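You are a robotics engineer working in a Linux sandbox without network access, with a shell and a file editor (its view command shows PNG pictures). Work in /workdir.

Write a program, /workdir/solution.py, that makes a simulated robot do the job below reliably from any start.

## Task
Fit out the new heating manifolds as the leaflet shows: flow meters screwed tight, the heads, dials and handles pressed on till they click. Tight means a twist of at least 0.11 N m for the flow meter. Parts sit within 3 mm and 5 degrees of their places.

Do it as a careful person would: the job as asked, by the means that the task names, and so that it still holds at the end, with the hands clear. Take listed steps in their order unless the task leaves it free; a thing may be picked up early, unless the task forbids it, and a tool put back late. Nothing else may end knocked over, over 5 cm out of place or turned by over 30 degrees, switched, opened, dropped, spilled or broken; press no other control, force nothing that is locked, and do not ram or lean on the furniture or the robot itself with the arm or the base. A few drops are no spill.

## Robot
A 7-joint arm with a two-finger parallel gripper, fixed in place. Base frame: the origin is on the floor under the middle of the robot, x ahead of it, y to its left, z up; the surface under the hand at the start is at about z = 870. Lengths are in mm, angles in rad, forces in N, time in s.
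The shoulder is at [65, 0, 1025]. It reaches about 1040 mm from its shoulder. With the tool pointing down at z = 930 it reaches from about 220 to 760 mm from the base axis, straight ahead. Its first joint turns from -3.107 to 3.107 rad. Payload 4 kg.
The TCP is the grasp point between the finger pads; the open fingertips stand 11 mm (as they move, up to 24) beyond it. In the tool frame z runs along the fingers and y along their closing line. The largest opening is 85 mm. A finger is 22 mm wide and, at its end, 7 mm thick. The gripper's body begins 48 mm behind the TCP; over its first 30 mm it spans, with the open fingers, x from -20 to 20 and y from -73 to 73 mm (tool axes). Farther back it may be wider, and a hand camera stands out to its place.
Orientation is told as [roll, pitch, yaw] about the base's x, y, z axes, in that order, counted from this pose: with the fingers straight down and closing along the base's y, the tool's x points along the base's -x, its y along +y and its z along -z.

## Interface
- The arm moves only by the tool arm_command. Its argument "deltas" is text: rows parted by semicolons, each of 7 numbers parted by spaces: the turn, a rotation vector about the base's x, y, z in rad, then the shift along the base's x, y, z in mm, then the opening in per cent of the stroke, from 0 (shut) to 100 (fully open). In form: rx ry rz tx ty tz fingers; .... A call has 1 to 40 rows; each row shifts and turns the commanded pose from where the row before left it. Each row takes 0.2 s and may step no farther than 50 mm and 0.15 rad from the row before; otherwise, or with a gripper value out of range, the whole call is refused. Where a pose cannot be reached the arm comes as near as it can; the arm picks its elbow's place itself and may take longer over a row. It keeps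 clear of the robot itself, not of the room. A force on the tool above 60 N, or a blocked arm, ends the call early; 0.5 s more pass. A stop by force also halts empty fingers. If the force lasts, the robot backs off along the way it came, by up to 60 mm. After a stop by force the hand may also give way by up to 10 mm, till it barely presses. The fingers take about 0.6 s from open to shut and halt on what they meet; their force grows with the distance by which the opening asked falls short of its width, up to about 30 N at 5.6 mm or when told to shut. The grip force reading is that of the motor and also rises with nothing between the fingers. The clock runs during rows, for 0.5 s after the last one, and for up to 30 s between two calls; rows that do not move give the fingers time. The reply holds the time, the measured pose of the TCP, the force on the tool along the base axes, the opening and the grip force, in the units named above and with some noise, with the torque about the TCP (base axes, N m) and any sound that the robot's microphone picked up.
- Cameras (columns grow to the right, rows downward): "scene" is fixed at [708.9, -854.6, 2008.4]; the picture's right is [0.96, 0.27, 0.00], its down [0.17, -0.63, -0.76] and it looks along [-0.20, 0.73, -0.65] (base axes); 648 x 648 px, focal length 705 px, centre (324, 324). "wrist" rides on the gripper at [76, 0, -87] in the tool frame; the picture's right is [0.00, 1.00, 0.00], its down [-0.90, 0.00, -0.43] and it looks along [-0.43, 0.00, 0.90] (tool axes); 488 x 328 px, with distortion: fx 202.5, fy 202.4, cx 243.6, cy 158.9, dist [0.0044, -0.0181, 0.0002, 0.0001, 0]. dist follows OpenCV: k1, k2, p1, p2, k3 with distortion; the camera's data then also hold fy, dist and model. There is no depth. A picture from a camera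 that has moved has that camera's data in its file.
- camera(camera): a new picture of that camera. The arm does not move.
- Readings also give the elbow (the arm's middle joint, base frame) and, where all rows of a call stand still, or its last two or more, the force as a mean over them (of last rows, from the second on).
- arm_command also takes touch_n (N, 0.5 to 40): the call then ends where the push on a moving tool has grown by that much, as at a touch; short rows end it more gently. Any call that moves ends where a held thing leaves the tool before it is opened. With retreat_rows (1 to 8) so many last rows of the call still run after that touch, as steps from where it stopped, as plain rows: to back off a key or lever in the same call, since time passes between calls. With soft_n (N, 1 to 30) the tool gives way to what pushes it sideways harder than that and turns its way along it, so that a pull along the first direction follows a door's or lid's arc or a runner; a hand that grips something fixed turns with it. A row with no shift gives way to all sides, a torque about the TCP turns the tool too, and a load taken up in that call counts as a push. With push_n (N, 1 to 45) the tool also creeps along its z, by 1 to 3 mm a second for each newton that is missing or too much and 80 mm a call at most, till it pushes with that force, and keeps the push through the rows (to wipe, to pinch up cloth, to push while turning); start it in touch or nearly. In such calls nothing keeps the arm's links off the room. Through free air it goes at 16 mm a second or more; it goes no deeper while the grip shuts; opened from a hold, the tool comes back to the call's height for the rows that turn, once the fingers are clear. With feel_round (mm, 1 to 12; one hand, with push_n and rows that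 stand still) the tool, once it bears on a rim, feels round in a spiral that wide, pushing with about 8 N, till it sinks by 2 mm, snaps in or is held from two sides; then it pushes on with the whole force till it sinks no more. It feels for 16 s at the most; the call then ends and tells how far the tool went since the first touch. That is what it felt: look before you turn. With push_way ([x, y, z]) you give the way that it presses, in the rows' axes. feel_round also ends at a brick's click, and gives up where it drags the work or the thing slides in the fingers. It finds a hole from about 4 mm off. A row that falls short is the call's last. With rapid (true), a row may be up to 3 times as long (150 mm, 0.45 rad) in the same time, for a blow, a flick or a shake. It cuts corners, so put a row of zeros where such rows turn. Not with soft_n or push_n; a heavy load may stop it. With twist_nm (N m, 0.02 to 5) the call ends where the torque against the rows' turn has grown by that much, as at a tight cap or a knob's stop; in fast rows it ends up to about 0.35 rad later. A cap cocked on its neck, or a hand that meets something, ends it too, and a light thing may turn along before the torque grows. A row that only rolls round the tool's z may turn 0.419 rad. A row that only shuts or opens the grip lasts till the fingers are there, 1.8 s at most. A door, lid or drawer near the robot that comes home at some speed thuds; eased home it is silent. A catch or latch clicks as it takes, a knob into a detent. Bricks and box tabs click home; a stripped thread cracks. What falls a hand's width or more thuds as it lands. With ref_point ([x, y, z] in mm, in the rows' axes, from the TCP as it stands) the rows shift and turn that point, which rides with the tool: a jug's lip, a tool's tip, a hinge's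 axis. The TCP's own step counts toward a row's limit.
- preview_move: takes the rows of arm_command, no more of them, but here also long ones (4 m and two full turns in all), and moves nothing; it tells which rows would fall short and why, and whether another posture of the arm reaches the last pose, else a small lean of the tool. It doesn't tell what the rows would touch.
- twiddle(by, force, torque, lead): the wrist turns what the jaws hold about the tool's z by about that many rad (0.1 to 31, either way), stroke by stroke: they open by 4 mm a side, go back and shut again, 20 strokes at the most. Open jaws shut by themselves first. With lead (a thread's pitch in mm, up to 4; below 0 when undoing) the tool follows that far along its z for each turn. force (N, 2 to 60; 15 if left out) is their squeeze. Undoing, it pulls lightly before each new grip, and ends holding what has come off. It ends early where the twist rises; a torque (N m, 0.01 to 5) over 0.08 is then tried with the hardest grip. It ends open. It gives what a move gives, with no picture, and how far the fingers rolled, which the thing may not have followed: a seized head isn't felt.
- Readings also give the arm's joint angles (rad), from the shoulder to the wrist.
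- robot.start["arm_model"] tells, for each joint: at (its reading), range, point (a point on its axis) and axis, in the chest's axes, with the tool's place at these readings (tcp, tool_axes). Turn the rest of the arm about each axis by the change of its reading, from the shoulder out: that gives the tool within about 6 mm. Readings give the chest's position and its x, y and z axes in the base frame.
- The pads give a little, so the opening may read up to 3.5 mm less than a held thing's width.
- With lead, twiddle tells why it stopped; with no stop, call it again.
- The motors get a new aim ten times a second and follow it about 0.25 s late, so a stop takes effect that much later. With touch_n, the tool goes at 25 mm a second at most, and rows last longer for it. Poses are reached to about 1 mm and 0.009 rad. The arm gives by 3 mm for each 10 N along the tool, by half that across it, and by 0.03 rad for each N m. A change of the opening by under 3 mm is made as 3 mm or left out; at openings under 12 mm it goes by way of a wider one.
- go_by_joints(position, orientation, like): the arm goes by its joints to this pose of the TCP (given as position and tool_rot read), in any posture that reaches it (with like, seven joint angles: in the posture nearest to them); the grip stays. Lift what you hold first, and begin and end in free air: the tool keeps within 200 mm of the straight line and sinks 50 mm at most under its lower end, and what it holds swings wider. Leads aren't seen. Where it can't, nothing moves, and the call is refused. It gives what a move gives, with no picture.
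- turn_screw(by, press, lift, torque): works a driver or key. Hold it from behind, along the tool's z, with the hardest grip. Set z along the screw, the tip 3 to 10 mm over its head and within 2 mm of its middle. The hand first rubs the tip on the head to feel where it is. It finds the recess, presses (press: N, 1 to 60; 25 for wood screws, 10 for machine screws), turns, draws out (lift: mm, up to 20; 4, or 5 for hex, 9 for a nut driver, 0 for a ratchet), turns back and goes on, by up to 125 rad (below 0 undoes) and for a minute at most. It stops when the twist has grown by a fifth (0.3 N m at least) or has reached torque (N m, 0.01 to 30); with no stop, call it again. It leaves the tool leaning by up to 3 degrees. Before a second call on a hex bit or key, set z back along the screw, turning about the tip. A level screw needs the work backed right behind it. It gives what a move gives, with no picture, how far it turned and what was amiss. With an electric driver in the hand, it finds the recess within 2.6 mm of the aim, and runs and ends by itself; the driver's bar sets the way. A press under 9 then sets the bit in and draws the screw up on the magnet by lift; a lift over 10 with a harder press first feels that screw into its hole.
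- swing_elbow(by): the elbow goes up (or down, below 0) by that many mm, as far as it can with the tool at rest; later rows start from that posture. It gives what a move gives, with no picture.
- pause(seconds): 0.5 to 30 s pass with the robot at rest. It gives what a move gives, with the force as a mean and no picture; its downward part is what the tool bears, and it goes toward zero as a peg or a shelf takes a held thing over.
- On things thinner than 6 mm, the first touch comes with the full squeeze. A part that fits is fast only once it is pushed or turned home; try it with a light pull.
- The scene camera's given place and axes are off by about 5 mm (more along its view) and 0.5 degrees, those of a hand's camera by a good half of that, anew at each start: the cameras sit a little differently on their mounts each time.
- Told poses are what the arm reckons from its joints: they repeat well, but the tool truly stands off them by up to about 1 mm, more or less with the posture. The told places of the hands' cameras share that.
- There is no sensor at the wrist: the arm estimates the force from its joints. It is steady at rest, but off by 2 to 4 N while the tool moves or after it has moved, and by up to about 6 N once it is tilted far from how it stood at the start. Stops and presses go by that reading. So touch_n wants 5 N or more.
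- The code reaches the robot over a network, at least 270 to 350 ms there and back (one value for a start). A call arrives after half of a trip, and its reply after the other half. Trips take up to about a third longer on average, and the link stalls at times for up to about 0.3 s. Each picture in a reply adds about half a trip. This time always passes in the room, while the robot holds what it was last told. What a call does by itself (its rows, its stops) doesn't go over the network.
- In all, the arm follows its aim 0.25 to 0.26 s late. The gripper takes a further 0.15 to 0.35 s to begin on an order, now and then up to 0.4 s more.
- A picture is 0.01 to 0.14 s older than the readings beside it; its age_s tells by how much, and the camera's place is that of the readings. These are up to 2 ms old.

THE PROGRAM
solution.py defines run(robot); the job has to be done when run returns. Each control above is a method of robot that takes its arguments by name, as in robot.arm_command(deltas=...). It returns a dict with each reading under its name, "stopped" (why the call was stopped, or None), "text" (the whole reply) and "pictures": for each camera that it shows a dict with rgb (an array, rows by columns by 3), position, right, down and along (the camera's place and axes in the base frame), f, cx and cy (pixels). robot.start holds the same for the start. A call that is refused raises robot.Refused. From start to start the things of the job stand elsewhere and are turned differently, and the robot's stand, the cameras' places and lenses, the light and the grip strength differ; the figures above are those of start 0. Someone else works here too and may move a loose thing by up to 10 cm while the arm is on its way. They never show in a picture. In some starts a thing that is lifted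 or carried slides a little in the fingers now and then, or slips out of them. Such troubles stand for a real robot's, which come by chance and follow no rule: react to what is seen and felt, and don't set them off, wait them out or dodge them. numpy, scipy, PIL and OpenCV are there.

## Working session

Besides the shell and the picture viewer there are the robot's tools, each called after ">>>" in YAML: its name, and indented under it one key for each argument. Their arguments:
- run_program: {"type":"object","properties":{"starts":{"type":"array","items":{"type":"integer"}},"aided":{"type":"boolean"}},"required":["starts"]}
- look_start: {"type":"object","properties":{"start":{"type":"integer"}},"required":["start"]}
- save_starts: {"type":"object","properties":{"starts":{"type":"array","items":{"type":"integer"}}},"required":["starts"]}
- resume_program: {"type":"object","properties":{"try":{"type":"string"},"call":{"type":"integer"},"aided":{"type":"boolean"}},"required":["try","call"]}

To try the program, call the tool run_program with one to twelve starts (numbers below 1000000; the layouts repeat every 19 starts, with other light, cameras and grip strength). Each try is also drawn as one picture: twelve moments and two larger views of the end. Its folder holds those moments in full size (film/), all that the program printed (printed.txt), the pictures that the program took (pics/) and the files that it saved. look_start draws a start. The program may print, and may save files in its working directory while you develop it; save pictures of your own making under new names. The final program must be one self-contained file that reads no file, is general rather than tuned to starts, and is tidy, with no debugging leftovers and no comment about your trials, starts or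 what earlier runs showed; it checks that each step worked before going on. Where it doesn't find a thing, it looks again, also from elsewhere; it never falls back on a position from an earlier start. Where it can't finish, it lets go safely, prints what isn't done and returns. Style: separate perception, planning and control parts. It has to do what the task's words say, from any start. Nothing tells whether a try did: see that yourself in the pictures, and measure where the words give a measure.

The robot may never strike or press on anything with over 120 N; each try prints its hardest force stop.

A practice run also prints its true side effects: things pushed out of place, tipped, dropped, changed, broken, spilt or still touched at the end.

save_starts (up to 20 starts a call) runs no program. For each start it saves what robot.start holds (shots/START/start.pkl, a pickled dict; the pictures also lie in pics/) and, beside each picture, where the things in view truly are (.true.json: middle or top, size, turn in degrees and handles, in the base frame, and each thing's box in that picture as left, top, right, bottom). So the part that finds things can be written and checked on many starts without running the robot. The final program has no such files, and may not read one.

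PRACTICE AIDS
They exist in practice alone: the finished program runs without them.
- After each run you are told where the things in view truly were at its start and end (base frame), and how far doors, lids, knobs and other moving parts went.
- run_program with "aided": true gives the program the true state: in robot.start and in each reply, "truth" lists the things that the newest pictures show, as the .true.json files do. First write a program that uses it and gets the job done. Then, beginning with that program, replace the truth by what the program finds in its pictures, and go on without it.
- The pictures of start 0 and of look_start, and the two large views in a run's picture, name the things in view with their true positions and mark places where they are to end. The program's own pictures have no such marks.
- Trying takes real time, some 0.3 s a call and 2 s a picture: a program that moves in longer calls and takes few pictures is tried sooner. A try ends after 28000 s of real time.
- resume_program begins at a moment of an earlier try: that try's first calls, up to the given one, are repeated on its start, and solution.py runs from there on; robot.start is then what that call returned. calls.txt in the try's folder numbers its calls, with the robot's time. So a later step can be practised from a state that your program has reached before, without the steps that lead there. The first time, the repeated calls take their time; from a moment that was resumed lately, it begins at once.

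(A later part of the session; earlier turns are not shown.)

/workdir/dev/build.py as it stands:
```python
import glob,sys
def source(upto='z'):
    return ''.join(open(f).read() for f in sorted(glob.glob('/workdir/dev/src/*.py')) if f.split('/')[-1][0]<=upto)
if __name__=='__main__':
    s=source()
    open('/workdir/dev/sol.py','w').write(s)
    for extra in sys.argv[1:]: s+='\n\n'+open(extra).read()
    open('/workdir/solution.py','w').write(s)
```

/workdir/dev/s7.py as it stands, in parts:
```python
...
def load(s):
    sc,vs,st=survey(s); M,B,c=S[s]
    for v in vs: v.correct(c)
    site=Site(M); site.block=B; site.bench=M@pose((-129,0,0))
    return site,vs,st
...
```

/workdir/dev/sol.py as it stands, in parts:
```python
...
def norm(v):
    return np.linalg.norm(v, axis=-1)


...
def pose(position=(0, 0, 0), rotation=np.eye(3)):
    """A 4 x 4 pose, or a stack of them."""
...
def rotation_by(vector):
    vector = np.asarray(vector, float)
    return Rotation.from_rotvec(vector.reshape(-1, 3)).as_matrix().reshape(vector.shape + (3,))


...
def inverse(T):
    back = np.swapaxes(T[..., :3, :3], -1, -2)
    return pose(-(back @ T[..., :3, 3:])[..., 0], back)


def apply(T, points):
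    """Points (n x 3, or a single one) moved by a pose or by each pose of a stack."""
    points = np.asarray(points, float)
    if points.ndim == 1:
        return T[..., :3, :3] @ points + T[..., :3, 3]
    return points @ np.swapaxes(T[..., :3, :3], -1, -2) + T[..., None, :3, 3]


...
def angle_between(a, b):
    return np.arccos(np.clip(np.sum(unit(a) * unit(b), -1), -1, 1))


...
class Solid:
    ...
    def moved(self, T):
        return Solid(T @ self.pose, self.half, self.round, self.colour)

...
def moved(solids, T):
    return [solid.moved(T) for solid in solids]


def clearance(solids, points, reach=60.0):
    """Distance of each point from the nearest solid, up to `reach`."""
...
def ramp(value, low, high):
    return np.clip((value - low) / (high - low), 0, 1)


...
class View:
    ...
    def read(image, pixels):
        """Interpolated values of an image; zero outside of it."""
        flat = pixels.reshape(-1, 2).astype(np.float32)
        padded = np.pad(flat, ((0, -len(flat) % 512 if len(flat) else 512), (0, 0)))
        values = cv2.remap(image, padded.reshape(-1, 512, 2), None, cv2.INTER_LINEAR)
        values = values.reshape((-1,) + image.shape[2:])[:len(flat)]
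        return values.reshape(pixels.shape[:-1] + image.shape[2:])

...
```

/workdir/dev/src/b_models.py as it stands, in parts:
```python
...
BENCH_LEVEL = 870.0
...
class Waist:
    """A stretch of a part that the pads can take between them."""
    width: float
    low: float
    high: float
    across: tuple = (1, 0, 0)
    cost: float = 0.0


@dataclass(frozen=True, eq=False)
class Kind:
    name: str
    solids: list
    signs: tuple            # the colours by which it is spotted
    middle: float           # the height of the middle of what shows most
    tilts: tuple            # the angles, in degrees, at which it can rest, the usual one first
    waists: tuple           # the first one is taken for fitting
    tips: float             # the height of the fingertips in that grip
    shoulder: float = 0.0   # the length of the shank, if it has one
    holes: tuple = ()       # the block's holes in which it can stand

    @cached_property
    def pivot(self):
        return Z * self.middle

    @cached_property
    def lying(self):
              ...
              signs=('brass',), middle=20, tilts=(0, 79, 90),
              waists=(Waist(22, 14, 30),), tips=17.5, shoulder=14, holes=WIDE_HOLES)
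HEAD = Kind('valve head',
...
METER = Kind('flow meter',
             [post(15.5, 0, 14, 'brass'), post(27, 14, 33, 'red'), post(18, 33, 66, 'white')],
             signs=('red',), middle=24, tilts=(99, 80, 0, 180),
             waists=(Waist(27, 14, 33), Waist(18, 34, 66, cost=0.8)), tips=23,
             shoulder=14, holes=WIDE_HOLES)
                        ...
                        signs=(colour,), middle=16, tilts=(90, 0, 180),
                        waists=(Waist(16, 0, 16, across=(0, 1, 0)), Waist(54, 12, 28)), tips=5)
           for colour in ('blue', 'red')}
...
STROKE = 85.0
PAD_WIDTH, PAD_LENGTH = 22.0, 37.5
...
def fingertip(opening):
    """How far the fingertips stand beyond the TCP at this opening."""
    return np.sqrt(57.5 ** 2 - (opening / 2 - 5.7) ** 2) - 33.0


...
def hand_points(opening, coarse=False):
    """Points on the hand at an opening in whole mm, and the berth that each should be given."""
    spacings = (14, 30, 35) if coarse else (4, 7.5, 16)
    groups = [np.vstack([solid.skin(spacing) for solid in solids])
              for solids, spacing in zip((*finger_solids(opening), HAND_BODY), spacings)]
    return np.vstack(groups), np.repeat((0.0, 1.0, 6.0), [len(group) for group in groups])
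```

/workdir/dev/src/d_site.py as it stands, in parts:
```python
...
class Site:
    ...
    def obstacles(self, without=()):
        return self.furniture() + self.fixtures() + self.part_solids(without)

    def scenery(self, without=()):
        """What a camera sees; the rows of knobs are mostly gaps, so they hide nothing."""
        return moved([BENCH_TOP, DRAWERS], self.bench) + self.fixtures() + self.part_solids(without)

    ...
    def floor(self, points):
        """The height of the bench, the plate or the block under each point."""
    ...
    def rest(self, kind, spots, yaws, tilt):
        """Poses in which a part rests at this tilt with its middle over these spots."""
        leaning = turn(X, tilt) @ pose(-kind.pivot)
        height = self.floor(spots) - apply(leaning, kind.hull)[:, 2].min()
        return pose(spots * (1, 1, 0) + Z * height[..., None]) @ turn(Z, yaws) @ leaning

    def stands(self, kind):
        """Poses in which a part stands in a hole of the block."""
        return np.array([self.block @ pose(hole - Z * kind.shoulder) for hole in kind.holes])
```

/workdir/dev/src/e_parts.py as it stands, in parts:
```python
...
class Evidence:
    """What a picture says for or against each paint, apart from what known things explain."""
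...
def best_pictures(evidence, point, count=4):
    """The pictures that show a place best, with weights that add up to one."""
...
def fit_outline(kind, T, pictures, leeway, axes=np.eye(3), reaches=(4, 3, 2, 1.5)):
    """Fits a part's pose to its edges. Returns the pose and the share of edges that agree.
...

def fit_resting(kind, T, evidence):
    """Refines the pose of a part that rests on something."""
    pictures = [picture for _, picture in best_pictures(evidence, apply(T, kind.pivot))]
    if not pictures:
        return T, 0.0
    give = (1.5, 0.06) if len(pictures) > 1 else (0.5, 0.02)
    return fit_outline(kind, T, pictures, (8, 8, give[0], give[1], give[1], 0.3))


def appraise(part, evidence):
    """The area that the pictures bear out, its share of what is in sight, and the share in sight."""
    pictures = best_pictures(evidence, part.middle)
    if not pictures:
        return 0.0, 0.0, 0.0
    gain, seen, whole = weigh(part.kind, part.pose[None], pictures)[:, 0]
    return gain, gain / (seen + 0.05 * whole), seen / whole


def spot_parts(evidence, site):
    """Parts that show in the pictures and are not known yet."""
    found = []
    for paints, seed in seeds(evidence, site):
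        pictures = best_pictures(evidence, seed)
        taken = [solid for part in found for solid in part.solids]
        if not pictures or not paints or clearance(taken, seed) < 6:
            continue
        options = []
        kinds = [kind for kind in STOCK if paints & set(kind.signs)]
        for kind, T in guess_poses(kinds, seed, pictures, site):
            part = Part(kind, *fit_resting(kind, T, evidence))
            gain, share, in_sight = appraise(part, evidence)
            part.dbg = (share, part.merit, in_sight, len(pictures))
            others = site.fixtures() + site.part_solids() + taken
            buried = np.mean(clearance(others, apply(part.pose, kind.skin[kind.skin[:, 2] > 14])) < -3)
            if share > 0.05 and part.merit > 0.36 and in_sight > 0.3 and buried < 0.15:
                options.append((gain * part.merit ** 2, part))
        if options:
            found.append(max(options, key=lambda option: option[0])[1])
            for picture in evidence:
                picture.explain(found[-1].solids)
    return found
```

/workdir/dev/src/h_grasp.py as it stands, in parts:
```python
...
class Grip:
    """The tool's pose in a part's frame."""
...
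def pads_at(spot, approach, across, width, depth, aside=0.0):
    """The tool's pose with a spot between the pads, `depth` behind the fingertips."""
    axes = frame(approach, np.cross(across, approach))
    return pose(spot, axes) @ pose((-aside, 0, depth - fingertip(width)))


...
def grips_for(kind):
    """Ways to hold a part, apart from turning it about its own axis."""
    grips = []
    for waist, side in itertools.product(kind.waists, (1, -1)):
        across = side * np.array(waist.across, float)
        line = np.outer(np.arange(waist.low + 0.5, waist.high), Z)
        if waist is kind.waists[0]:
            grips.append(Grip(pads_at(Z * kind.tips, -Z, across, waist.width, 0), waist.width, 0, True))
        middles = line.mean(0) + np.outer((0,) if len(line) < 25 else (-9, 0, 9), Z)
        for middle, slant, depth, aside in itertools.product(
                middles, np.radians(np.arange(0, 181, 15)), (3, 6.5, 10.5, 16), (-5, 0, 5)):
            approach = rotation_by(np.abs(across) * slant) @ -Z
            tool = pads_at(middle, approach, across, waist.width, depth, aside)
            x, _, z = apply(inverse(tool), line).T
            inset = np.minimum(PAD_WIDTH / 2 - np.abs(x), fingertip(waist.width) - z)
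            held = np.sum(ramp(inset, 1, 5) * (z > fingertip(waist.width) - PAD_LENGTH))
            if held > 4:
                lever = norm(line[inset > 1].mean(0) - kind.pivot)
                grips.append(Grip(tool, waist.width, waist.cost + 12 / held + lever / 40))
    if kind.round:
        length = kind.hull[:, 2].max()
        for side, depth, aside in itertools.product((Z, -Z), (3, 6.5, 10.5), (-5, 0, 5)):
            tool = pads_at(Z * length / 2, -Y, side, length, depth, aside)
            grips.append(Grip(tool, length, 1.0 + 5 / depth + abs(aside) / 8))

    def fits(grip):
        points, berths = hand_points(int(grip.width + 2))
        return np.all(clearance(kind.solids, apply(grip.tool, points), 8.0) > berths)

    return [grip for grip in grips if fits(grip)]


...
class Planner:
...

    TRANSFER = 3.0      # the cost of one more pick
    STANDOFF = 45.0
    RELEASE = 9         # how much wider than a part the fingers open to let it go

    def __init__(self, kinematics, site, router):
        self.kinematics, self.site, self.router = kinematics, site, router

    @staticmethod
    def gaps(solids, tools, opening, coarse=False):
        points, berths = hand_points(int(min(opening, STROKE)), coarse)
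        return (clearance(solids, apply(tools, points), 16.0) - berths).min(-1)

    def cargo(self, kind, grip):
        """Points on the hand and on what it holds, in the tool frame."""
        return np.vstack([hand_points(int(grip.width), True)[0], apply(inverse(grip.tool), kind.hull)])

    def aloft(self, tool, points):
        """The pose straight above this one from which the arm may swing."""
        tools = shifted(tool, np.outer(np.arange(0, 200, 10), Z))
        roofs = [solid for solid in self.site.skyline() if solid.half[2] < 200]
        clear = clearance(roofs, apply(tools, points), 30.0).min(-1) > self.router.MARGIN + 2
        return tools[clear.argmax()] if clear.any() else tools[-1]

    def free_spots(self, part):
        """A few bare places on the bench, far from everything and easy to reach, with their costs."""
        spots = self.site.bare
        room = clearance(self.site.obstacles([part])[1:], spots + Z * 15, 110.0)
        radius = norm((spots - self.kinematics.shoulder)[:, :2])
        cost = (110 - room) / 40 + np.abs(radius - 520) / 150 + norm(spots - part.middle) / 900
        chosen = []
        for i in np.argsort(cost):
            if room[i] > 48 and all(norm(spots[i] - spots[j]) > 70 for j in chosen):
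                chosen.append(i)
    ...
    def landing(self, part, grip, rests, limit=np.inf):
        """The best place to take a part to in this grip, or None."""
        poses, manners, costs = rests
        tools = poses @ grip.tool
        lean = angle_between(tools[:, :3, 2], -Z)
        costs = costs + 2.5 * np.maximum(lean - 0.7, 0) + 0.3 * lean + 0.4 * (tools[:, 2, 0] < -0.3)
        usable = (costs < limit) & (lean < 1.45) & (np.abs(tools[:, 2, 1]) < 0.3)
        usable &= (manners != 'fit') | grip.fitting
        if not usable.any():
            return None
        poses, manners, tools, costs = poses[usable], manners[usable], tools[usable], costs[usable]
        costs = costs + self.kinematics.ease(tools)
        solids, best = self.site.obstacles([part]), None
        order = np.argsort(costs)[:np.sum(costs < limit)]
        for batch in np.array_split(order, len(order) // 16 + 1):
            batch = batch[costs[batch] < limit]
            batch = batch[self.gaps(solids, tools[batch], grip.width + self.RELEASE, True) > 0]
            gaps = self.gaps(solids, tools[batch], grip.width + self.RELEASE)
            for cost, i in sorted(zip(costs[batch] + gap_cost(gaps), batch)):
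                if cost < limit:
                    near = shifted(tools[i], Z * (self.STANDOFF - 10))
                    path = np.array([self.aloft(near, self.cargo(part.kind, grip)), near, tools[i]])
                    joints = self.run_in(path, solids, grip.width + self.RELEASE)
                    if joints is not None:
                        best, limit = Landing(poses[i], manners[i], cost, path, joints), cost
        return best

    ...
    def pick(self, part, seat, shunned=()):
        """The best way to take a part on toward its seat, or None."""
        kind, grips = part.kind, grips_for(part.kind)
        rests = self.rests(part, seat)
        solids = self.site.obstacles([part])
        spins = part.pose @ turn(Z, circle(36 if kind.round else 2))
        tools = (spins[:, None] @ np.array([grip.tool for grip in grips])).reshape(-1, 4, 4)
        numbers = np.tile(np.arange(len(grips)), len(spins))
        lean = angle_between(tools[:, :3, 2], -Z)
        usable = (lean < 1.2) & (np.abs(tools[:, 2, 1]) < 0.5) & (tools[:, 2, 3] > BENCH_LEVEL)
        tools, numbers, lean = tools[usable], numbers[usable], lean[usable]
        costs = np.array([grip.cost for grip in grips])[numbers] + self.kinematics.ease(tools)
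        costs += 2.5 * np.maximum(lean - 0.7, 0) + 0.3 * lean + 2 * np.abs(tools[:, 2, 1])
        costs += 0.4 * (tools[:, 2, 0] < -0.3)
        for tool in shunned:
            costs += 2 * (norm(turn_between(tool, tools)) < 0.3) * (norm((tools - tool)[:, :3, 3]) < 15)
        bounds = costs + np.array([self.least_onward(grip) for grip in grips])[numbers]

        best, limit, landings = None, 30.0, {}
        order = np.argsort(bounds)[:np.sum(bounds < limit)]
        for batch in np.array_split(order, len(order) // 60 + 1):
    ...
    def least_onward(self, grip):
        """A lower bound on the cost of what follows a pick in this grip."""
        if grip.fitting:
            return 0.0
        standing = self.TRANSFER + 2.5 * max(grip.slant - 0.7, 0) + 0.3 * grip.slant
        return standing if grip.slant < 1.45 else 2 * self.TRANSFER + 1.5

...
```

```bash
cd /workdir && export OMP_NUM_THREADS=1; python3 - <<'E'
s=open('dev/src/e_parts.py').read()
a=s.index('def fit_resting('); b=s.index('def appraise(')
s=s[:a]+'''def fit_resting(kind, T, evidence, site):
    """Refines the pose of a part that rests on something. Also tells how many edges agree."""
    pictures = [picture for _, picture in best_pictures(evidence, apply(T, kind.pivot))]
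    if not pictures:
        return T, 0.0
    rise, lean = (2.5, 0.07) if len(pictures) > 1 else (1.0, 0.03)
    T, agreed = fit_outline(kind, T, pictures, (8, 8, rise, lean, lean, 0.3))
    tilt = min(np.radians(kind.tilts), key=lambda tilt: abs(tilt - angle_between(T[:3, 2], Z)))
    yaw = np.arctan2(T[1, 0], T[0, 0])
    for plain in [*site.stands(kind), site.rest(kind, apply(T, kind.pivot), yaw, tilt)]:
        if norm(apply(plain, kind.pivot) - apply(T, kind.pivot)) < 5 \\
                and angle_between(plain[:3, 2], T[:3, 2]) < 0.16:
            plain, plainly = fit_outline(kind, plain, pictures, (8, 8, 0.15, 0.002, 0.002, 0.3),
                                         reaches=(2.5, 1.5))
            if plainly > 0.9 * agreed:
                return plain, max(plainly, agreed)
    return T, agreed


'''+s[b:]
s=s.replace("fit_resting(kind, T, evidence))","fit_resting(kind, T, evidence, site))")
open('dev/src/e_parts.py','w').write(s)

s=open('dev/src/b_models.py').read()
s=s.replace("    cost: float = 0.0\n\n\n@dataclass(frozen=True, eq=False)\nclass Kind","    flat: float = 0.0       # the breadth of its faces; none where it is round\n    cost: float = 0.0\n\n\n@dataclass(frozen=True, eq=False)\nclass Kind")
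s=s.replace("waists=(Waist(16, 0, 16, across=(0, 1, 0)), Waist(54, 12, 28)), tips=5)","waists=(Waist(16, 0, 16, (0, 1, 0), flat=20), Waist(54, 12, 28, flat=7)),\n                        tips=5)")
s=s.replace("    shoulder: float = 0.0   # the length","    slant: float = 0.0      # how far that grip may slant\n    shoulder: float = 0.0   # the length").replace("tips=17.5, shoulder","tips=17.5, slant=0.55, shoulder")
open('dev/src/b_models.py','w').write(s)

s=open('dev/src/h_grasp.py').read()
a=s.index("    grips = []\n    for waist, side"); b=s.index("    if kind.round:\n        length")
s=s[:a]+'''    grips = []
    for waist, side in itertools.product(kind.waists, (1, -1)):
        across, first = side * np.array(waist.across, float), waist is kind.waists[0]
        line = np.outer(np.arange(waist.low + 0.5, waist.high), Z)
        face = line + np.outer((-0.4, 0, 0.4), np.cross(across, Z) * waist.flat)[:, None]
        if first:
            grips.append(Grip(pads_at(Z * kind.tips, -Z, across, waist.width, 0), waist.width, 0, True))
        middles = line.mean(0) + np.outer((0,) if len(line) < 25 else (-9, 0, 9), Z)
        depths = (2.5, 4, 5.5, 8) if waist.flat else (3, 6.5, 10.5, 16)
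        for middle, slant, depth, aside in itertools.product(
                middles, np.radians(np.arange(0, 181, 15)), depths, (-7, -4, 0, 4, 7)):
            approach = rotation_by(np.abs(across) * slant) @ -Z
            tool = pads_at(middle, approach, across, waist.width, depth, aside)
            x, _, z = apply(inverse(tool), face.reshape(-1, 3)).T
            z = fingertip(waist.width) - z
            inset = np.minimum.reduce([PAD_WIDTH / 2 - np.abs(x), z, PAD_LENGTH - z])
            held = np.sum(ramp(inset, 0, 2) if waist.flat else ramp(inset, 1, 5)) / 3
            if held > 4:
                lever = norm(face.reshape(-1, 3)[inset > 0].mean(0) - kind.pivot)
                fitting = first and slant <= kind.slant and kind is not METER
                grips.append(Grip(tool, waist.width, waist.cost + 12 / held + lever / 40, fitting))
'''+s[b:]
s=s.replace('''    @staticmethod
    def gaps(solids, tools, opening, coarse=False):
        points, berths = hand_points(int(min(opening, STROKE)), coarse)
        return (clearance(solids, apply(tools, points), 16.0) - berths).min(-1)
''','''    @staticmethod
    def gaps(solids, tools, opening, coarse=False):
        points, berths = hand_points(int(min(opening, STROKE)), coarse)
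        return (clearance(solids, apply(tools, points), 16.0) - berths).min(-1)

    def hazards(self, part):
        """What the hand must keep clear of. Floors are left a little low: fingertips may skim them."""
        return [solid.moved(pose(-3.5 * Z)) if solid.half[0] > 80 and solid.half[2] < 40 else solid
                for solid in self.site.obstacles([part])]

    def tip_heights(self, tools, widths):
        """How far the lowest corner of the fingertips stands over the floor under it."""
        corners = np.array([(x, y, 0) for x in (-11, 11) for y in (-1, 1)], float)
        widths = np.broadcast_to(widths, len(tools))[:, None, None]
        corners = corners * (X + Y * (widths / 2 + 5)) + Z * fingertip(widths)
        corners = corners @ np.swapaxes(tools[:, :3, :3], 1, 2) + tools[:, None, :3, 3]
        return (corners[..., 2] - self.site.floor(corners)).min(-1)
''')
s=s.replace("        usable &= (manners != 'fit') | grip.fitting\n","        usable &= ((manners != 'fit') | grip.fitting) & (self.tip_heights(tools, grip.width) > 1.2)\n")
s=s.replace("solids, best = self.site.obstacles([part]), None","solids, best = self.hazards(part), None")
s=s.replace("        solids = self.site.obstacles([part])\n        spins","        solids = self.hazards(part)\n        spins")
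s=s.replace('''        usable = (lean < 1.2) & (np.abs(tools[:, 2, 1]) < 0.5) & (tools[:, 2, 3] > BENCH_LEVEL)
''','''        usable = (lean < 1.2) & (np.abs(tools[:, 2, 1]) < 0.5)
        widths = np.array([grip.width for grip in grips])[numbers]
        usable[usable] = self.tip_heights(tools[usable], widths[usable]) > 1.2
''')
s=s.replace('''        if grip.fitting:
            return 0.0
''','''        if grip.fitting:
            return 0.3 * grip.slant
''')
s=s.replace("(np.abs(tools[:, 2, 1]) < 0.3)","(np.abs(tools[:, 2, 1]) < 0.2)")
open('dev/src/h_grasp.py','w').write(s)
E
python3 dev/build.py; cat > dev/s12.py <<'E'
from s7 import *
out={}
for s in eval(sys.argv[1]):
    site,vs,st=load(s); ev=[Evidence(v,site.scenery()) for v in vs]
    out[s]=[(p.kind.name,p.pose) for p in spot_parts(ev,site)]
pickle.dump(out,open(sys.argv[2],'wb'))
E
python3 dev/s12.py "range(10)" /tmp/f1 & python3 dev/s12.py "range(10,19)" /tmp/f2; wait; python3 -c "
import pickle;pickle.dump({**pickle.load(open('/tmp/f1','rb')),**pickle.load(open('/tmp/f2','rb'))},open('dev/found_all.pkl','wb'))"; python3 dev/s11.py "[1,12]" v
```

```text
1 insert0[119. -37.] c0.9 w22/38 sl0 fit0 0.7s; insert0[-26. 392.] c0.9 w22/38 sl0 fit0 0.4s; insert0[-103.  216.] c2.5 w22/38 sl0 fit0 1.7s; head90[ -71. -336.] c7.0 w40/56 sl75 flat0 1.3s; head90[  63. -406.] c6.2 w40/56 sl45 flat0 1.8s; head90[ -24. -479.] c5.9 w40/56 sl45 flat0 0.8s; meter99[127. 209.] c8.0 w27/36 sl60 hole0 1.7s; meter99[ 75. 122.] c11.3 w18/34 sl105 flat99 0.8s; meter99[117. 265.] c8.9 w27/36 sl60 hole0 0.9s; meter99[164. 127.] c7.3 w27/43 sl60 hole0 0.6s; dial0[-1. 87.] c0.2 w40/56 sl0 fit0 0.6s; dial7[ 40. 334.] c0.6 w40/56 sl0 fit0 0.6s; handle90[  71. -644.    8.] NONE 0.5s; handle180[ 175. -450.   12.] NONE 0.6s
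12 insert0[ 32. 133.  19.] NONE 0.7s; insert0[175. 178.] c2.6 w22/38 sl15 fit0 4.7s; insert0[230. -15.] c4.8 w22/38 sl30 fit0 1.2s; insert0[157.  38.] c0.9 w22/38 sl0 fit0 0.4s; head90[ 174. -212.] c7.3 w40/56 sl60 flat0 2.6s; head90[  22. -508.] c6.7 w40/56 sl75 flat0 1.6s; head90[ -56. -583.] c6.4 w40/56 sl75 flat0 2.5s; head90[ 164. -475.] c5.8 w40/56 sl45 flat0 1.8s; meter99[170. 323.] c10.8 w27/43 sl105 flat99 0.8s; meter99[ 4. 12. 27.] NONE 0.3s; meter99[ -5. 105.] c13.1 w27/43 sl105 flat99 1.3s; meter97[-71. 108.] c11.5 w27/43 sl105 flat99 1.0s; dial180[-63. 396.] c11.8 w40/56 sl135 flat90 1.4s; dial0[201. 261.] c5.5 w40/56 sl15 hole0 1.2s; handle90[ 100. -294.    7.] NONE 0.1s; handle99[ 181. -314.] c10.9 w54/70 sl105 flat90 0.2s
```

```bash
cd /workdir && wc -l dev/src/*.py && ls dev runs
```

```text
  271 dev/src/a_geometry.py
  221 dev/src/b_models.py
  146 dev/src/c_view.py
  206 dev/src/d_site.py
  245 dev/src/e_parts.py
  194 dev/src/g_motion.py
  301 dev/src/h_grasp.py
   88 dev/src/j_arm.py
 1672 total
dev:
a.png
b.png
base.py
build.py
c5.npy
cal1.py
col.py
collect.py
data.py
found.pkl
found_all.pkl
leaf0.png
mont.py
o1.py
o2.py
o3.py
o4.py
s1.py
s10.py
s11.py
s12.py
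s2.py
s3.py
s4.py
s5.py
s6.py
s7.py
s8.py
s9.py
sc0.png
sc12.png
sc16.png
sc4.png
sc8.png
sites.pkl
sol.py
src
t1.py
v.py

runs:
002_start1
003_start1
004_start1
005_start1
006_start10
007_start1
008_start1
009_start0
010_start1
010_start2
010_start3
010_start4
010_start5
010_start6
010_start7
010_start8
010_start9
011_start10
011_start11
011_start12
011_start13
011_start14
011_start15
011_start16
011_start17
011_start18
```

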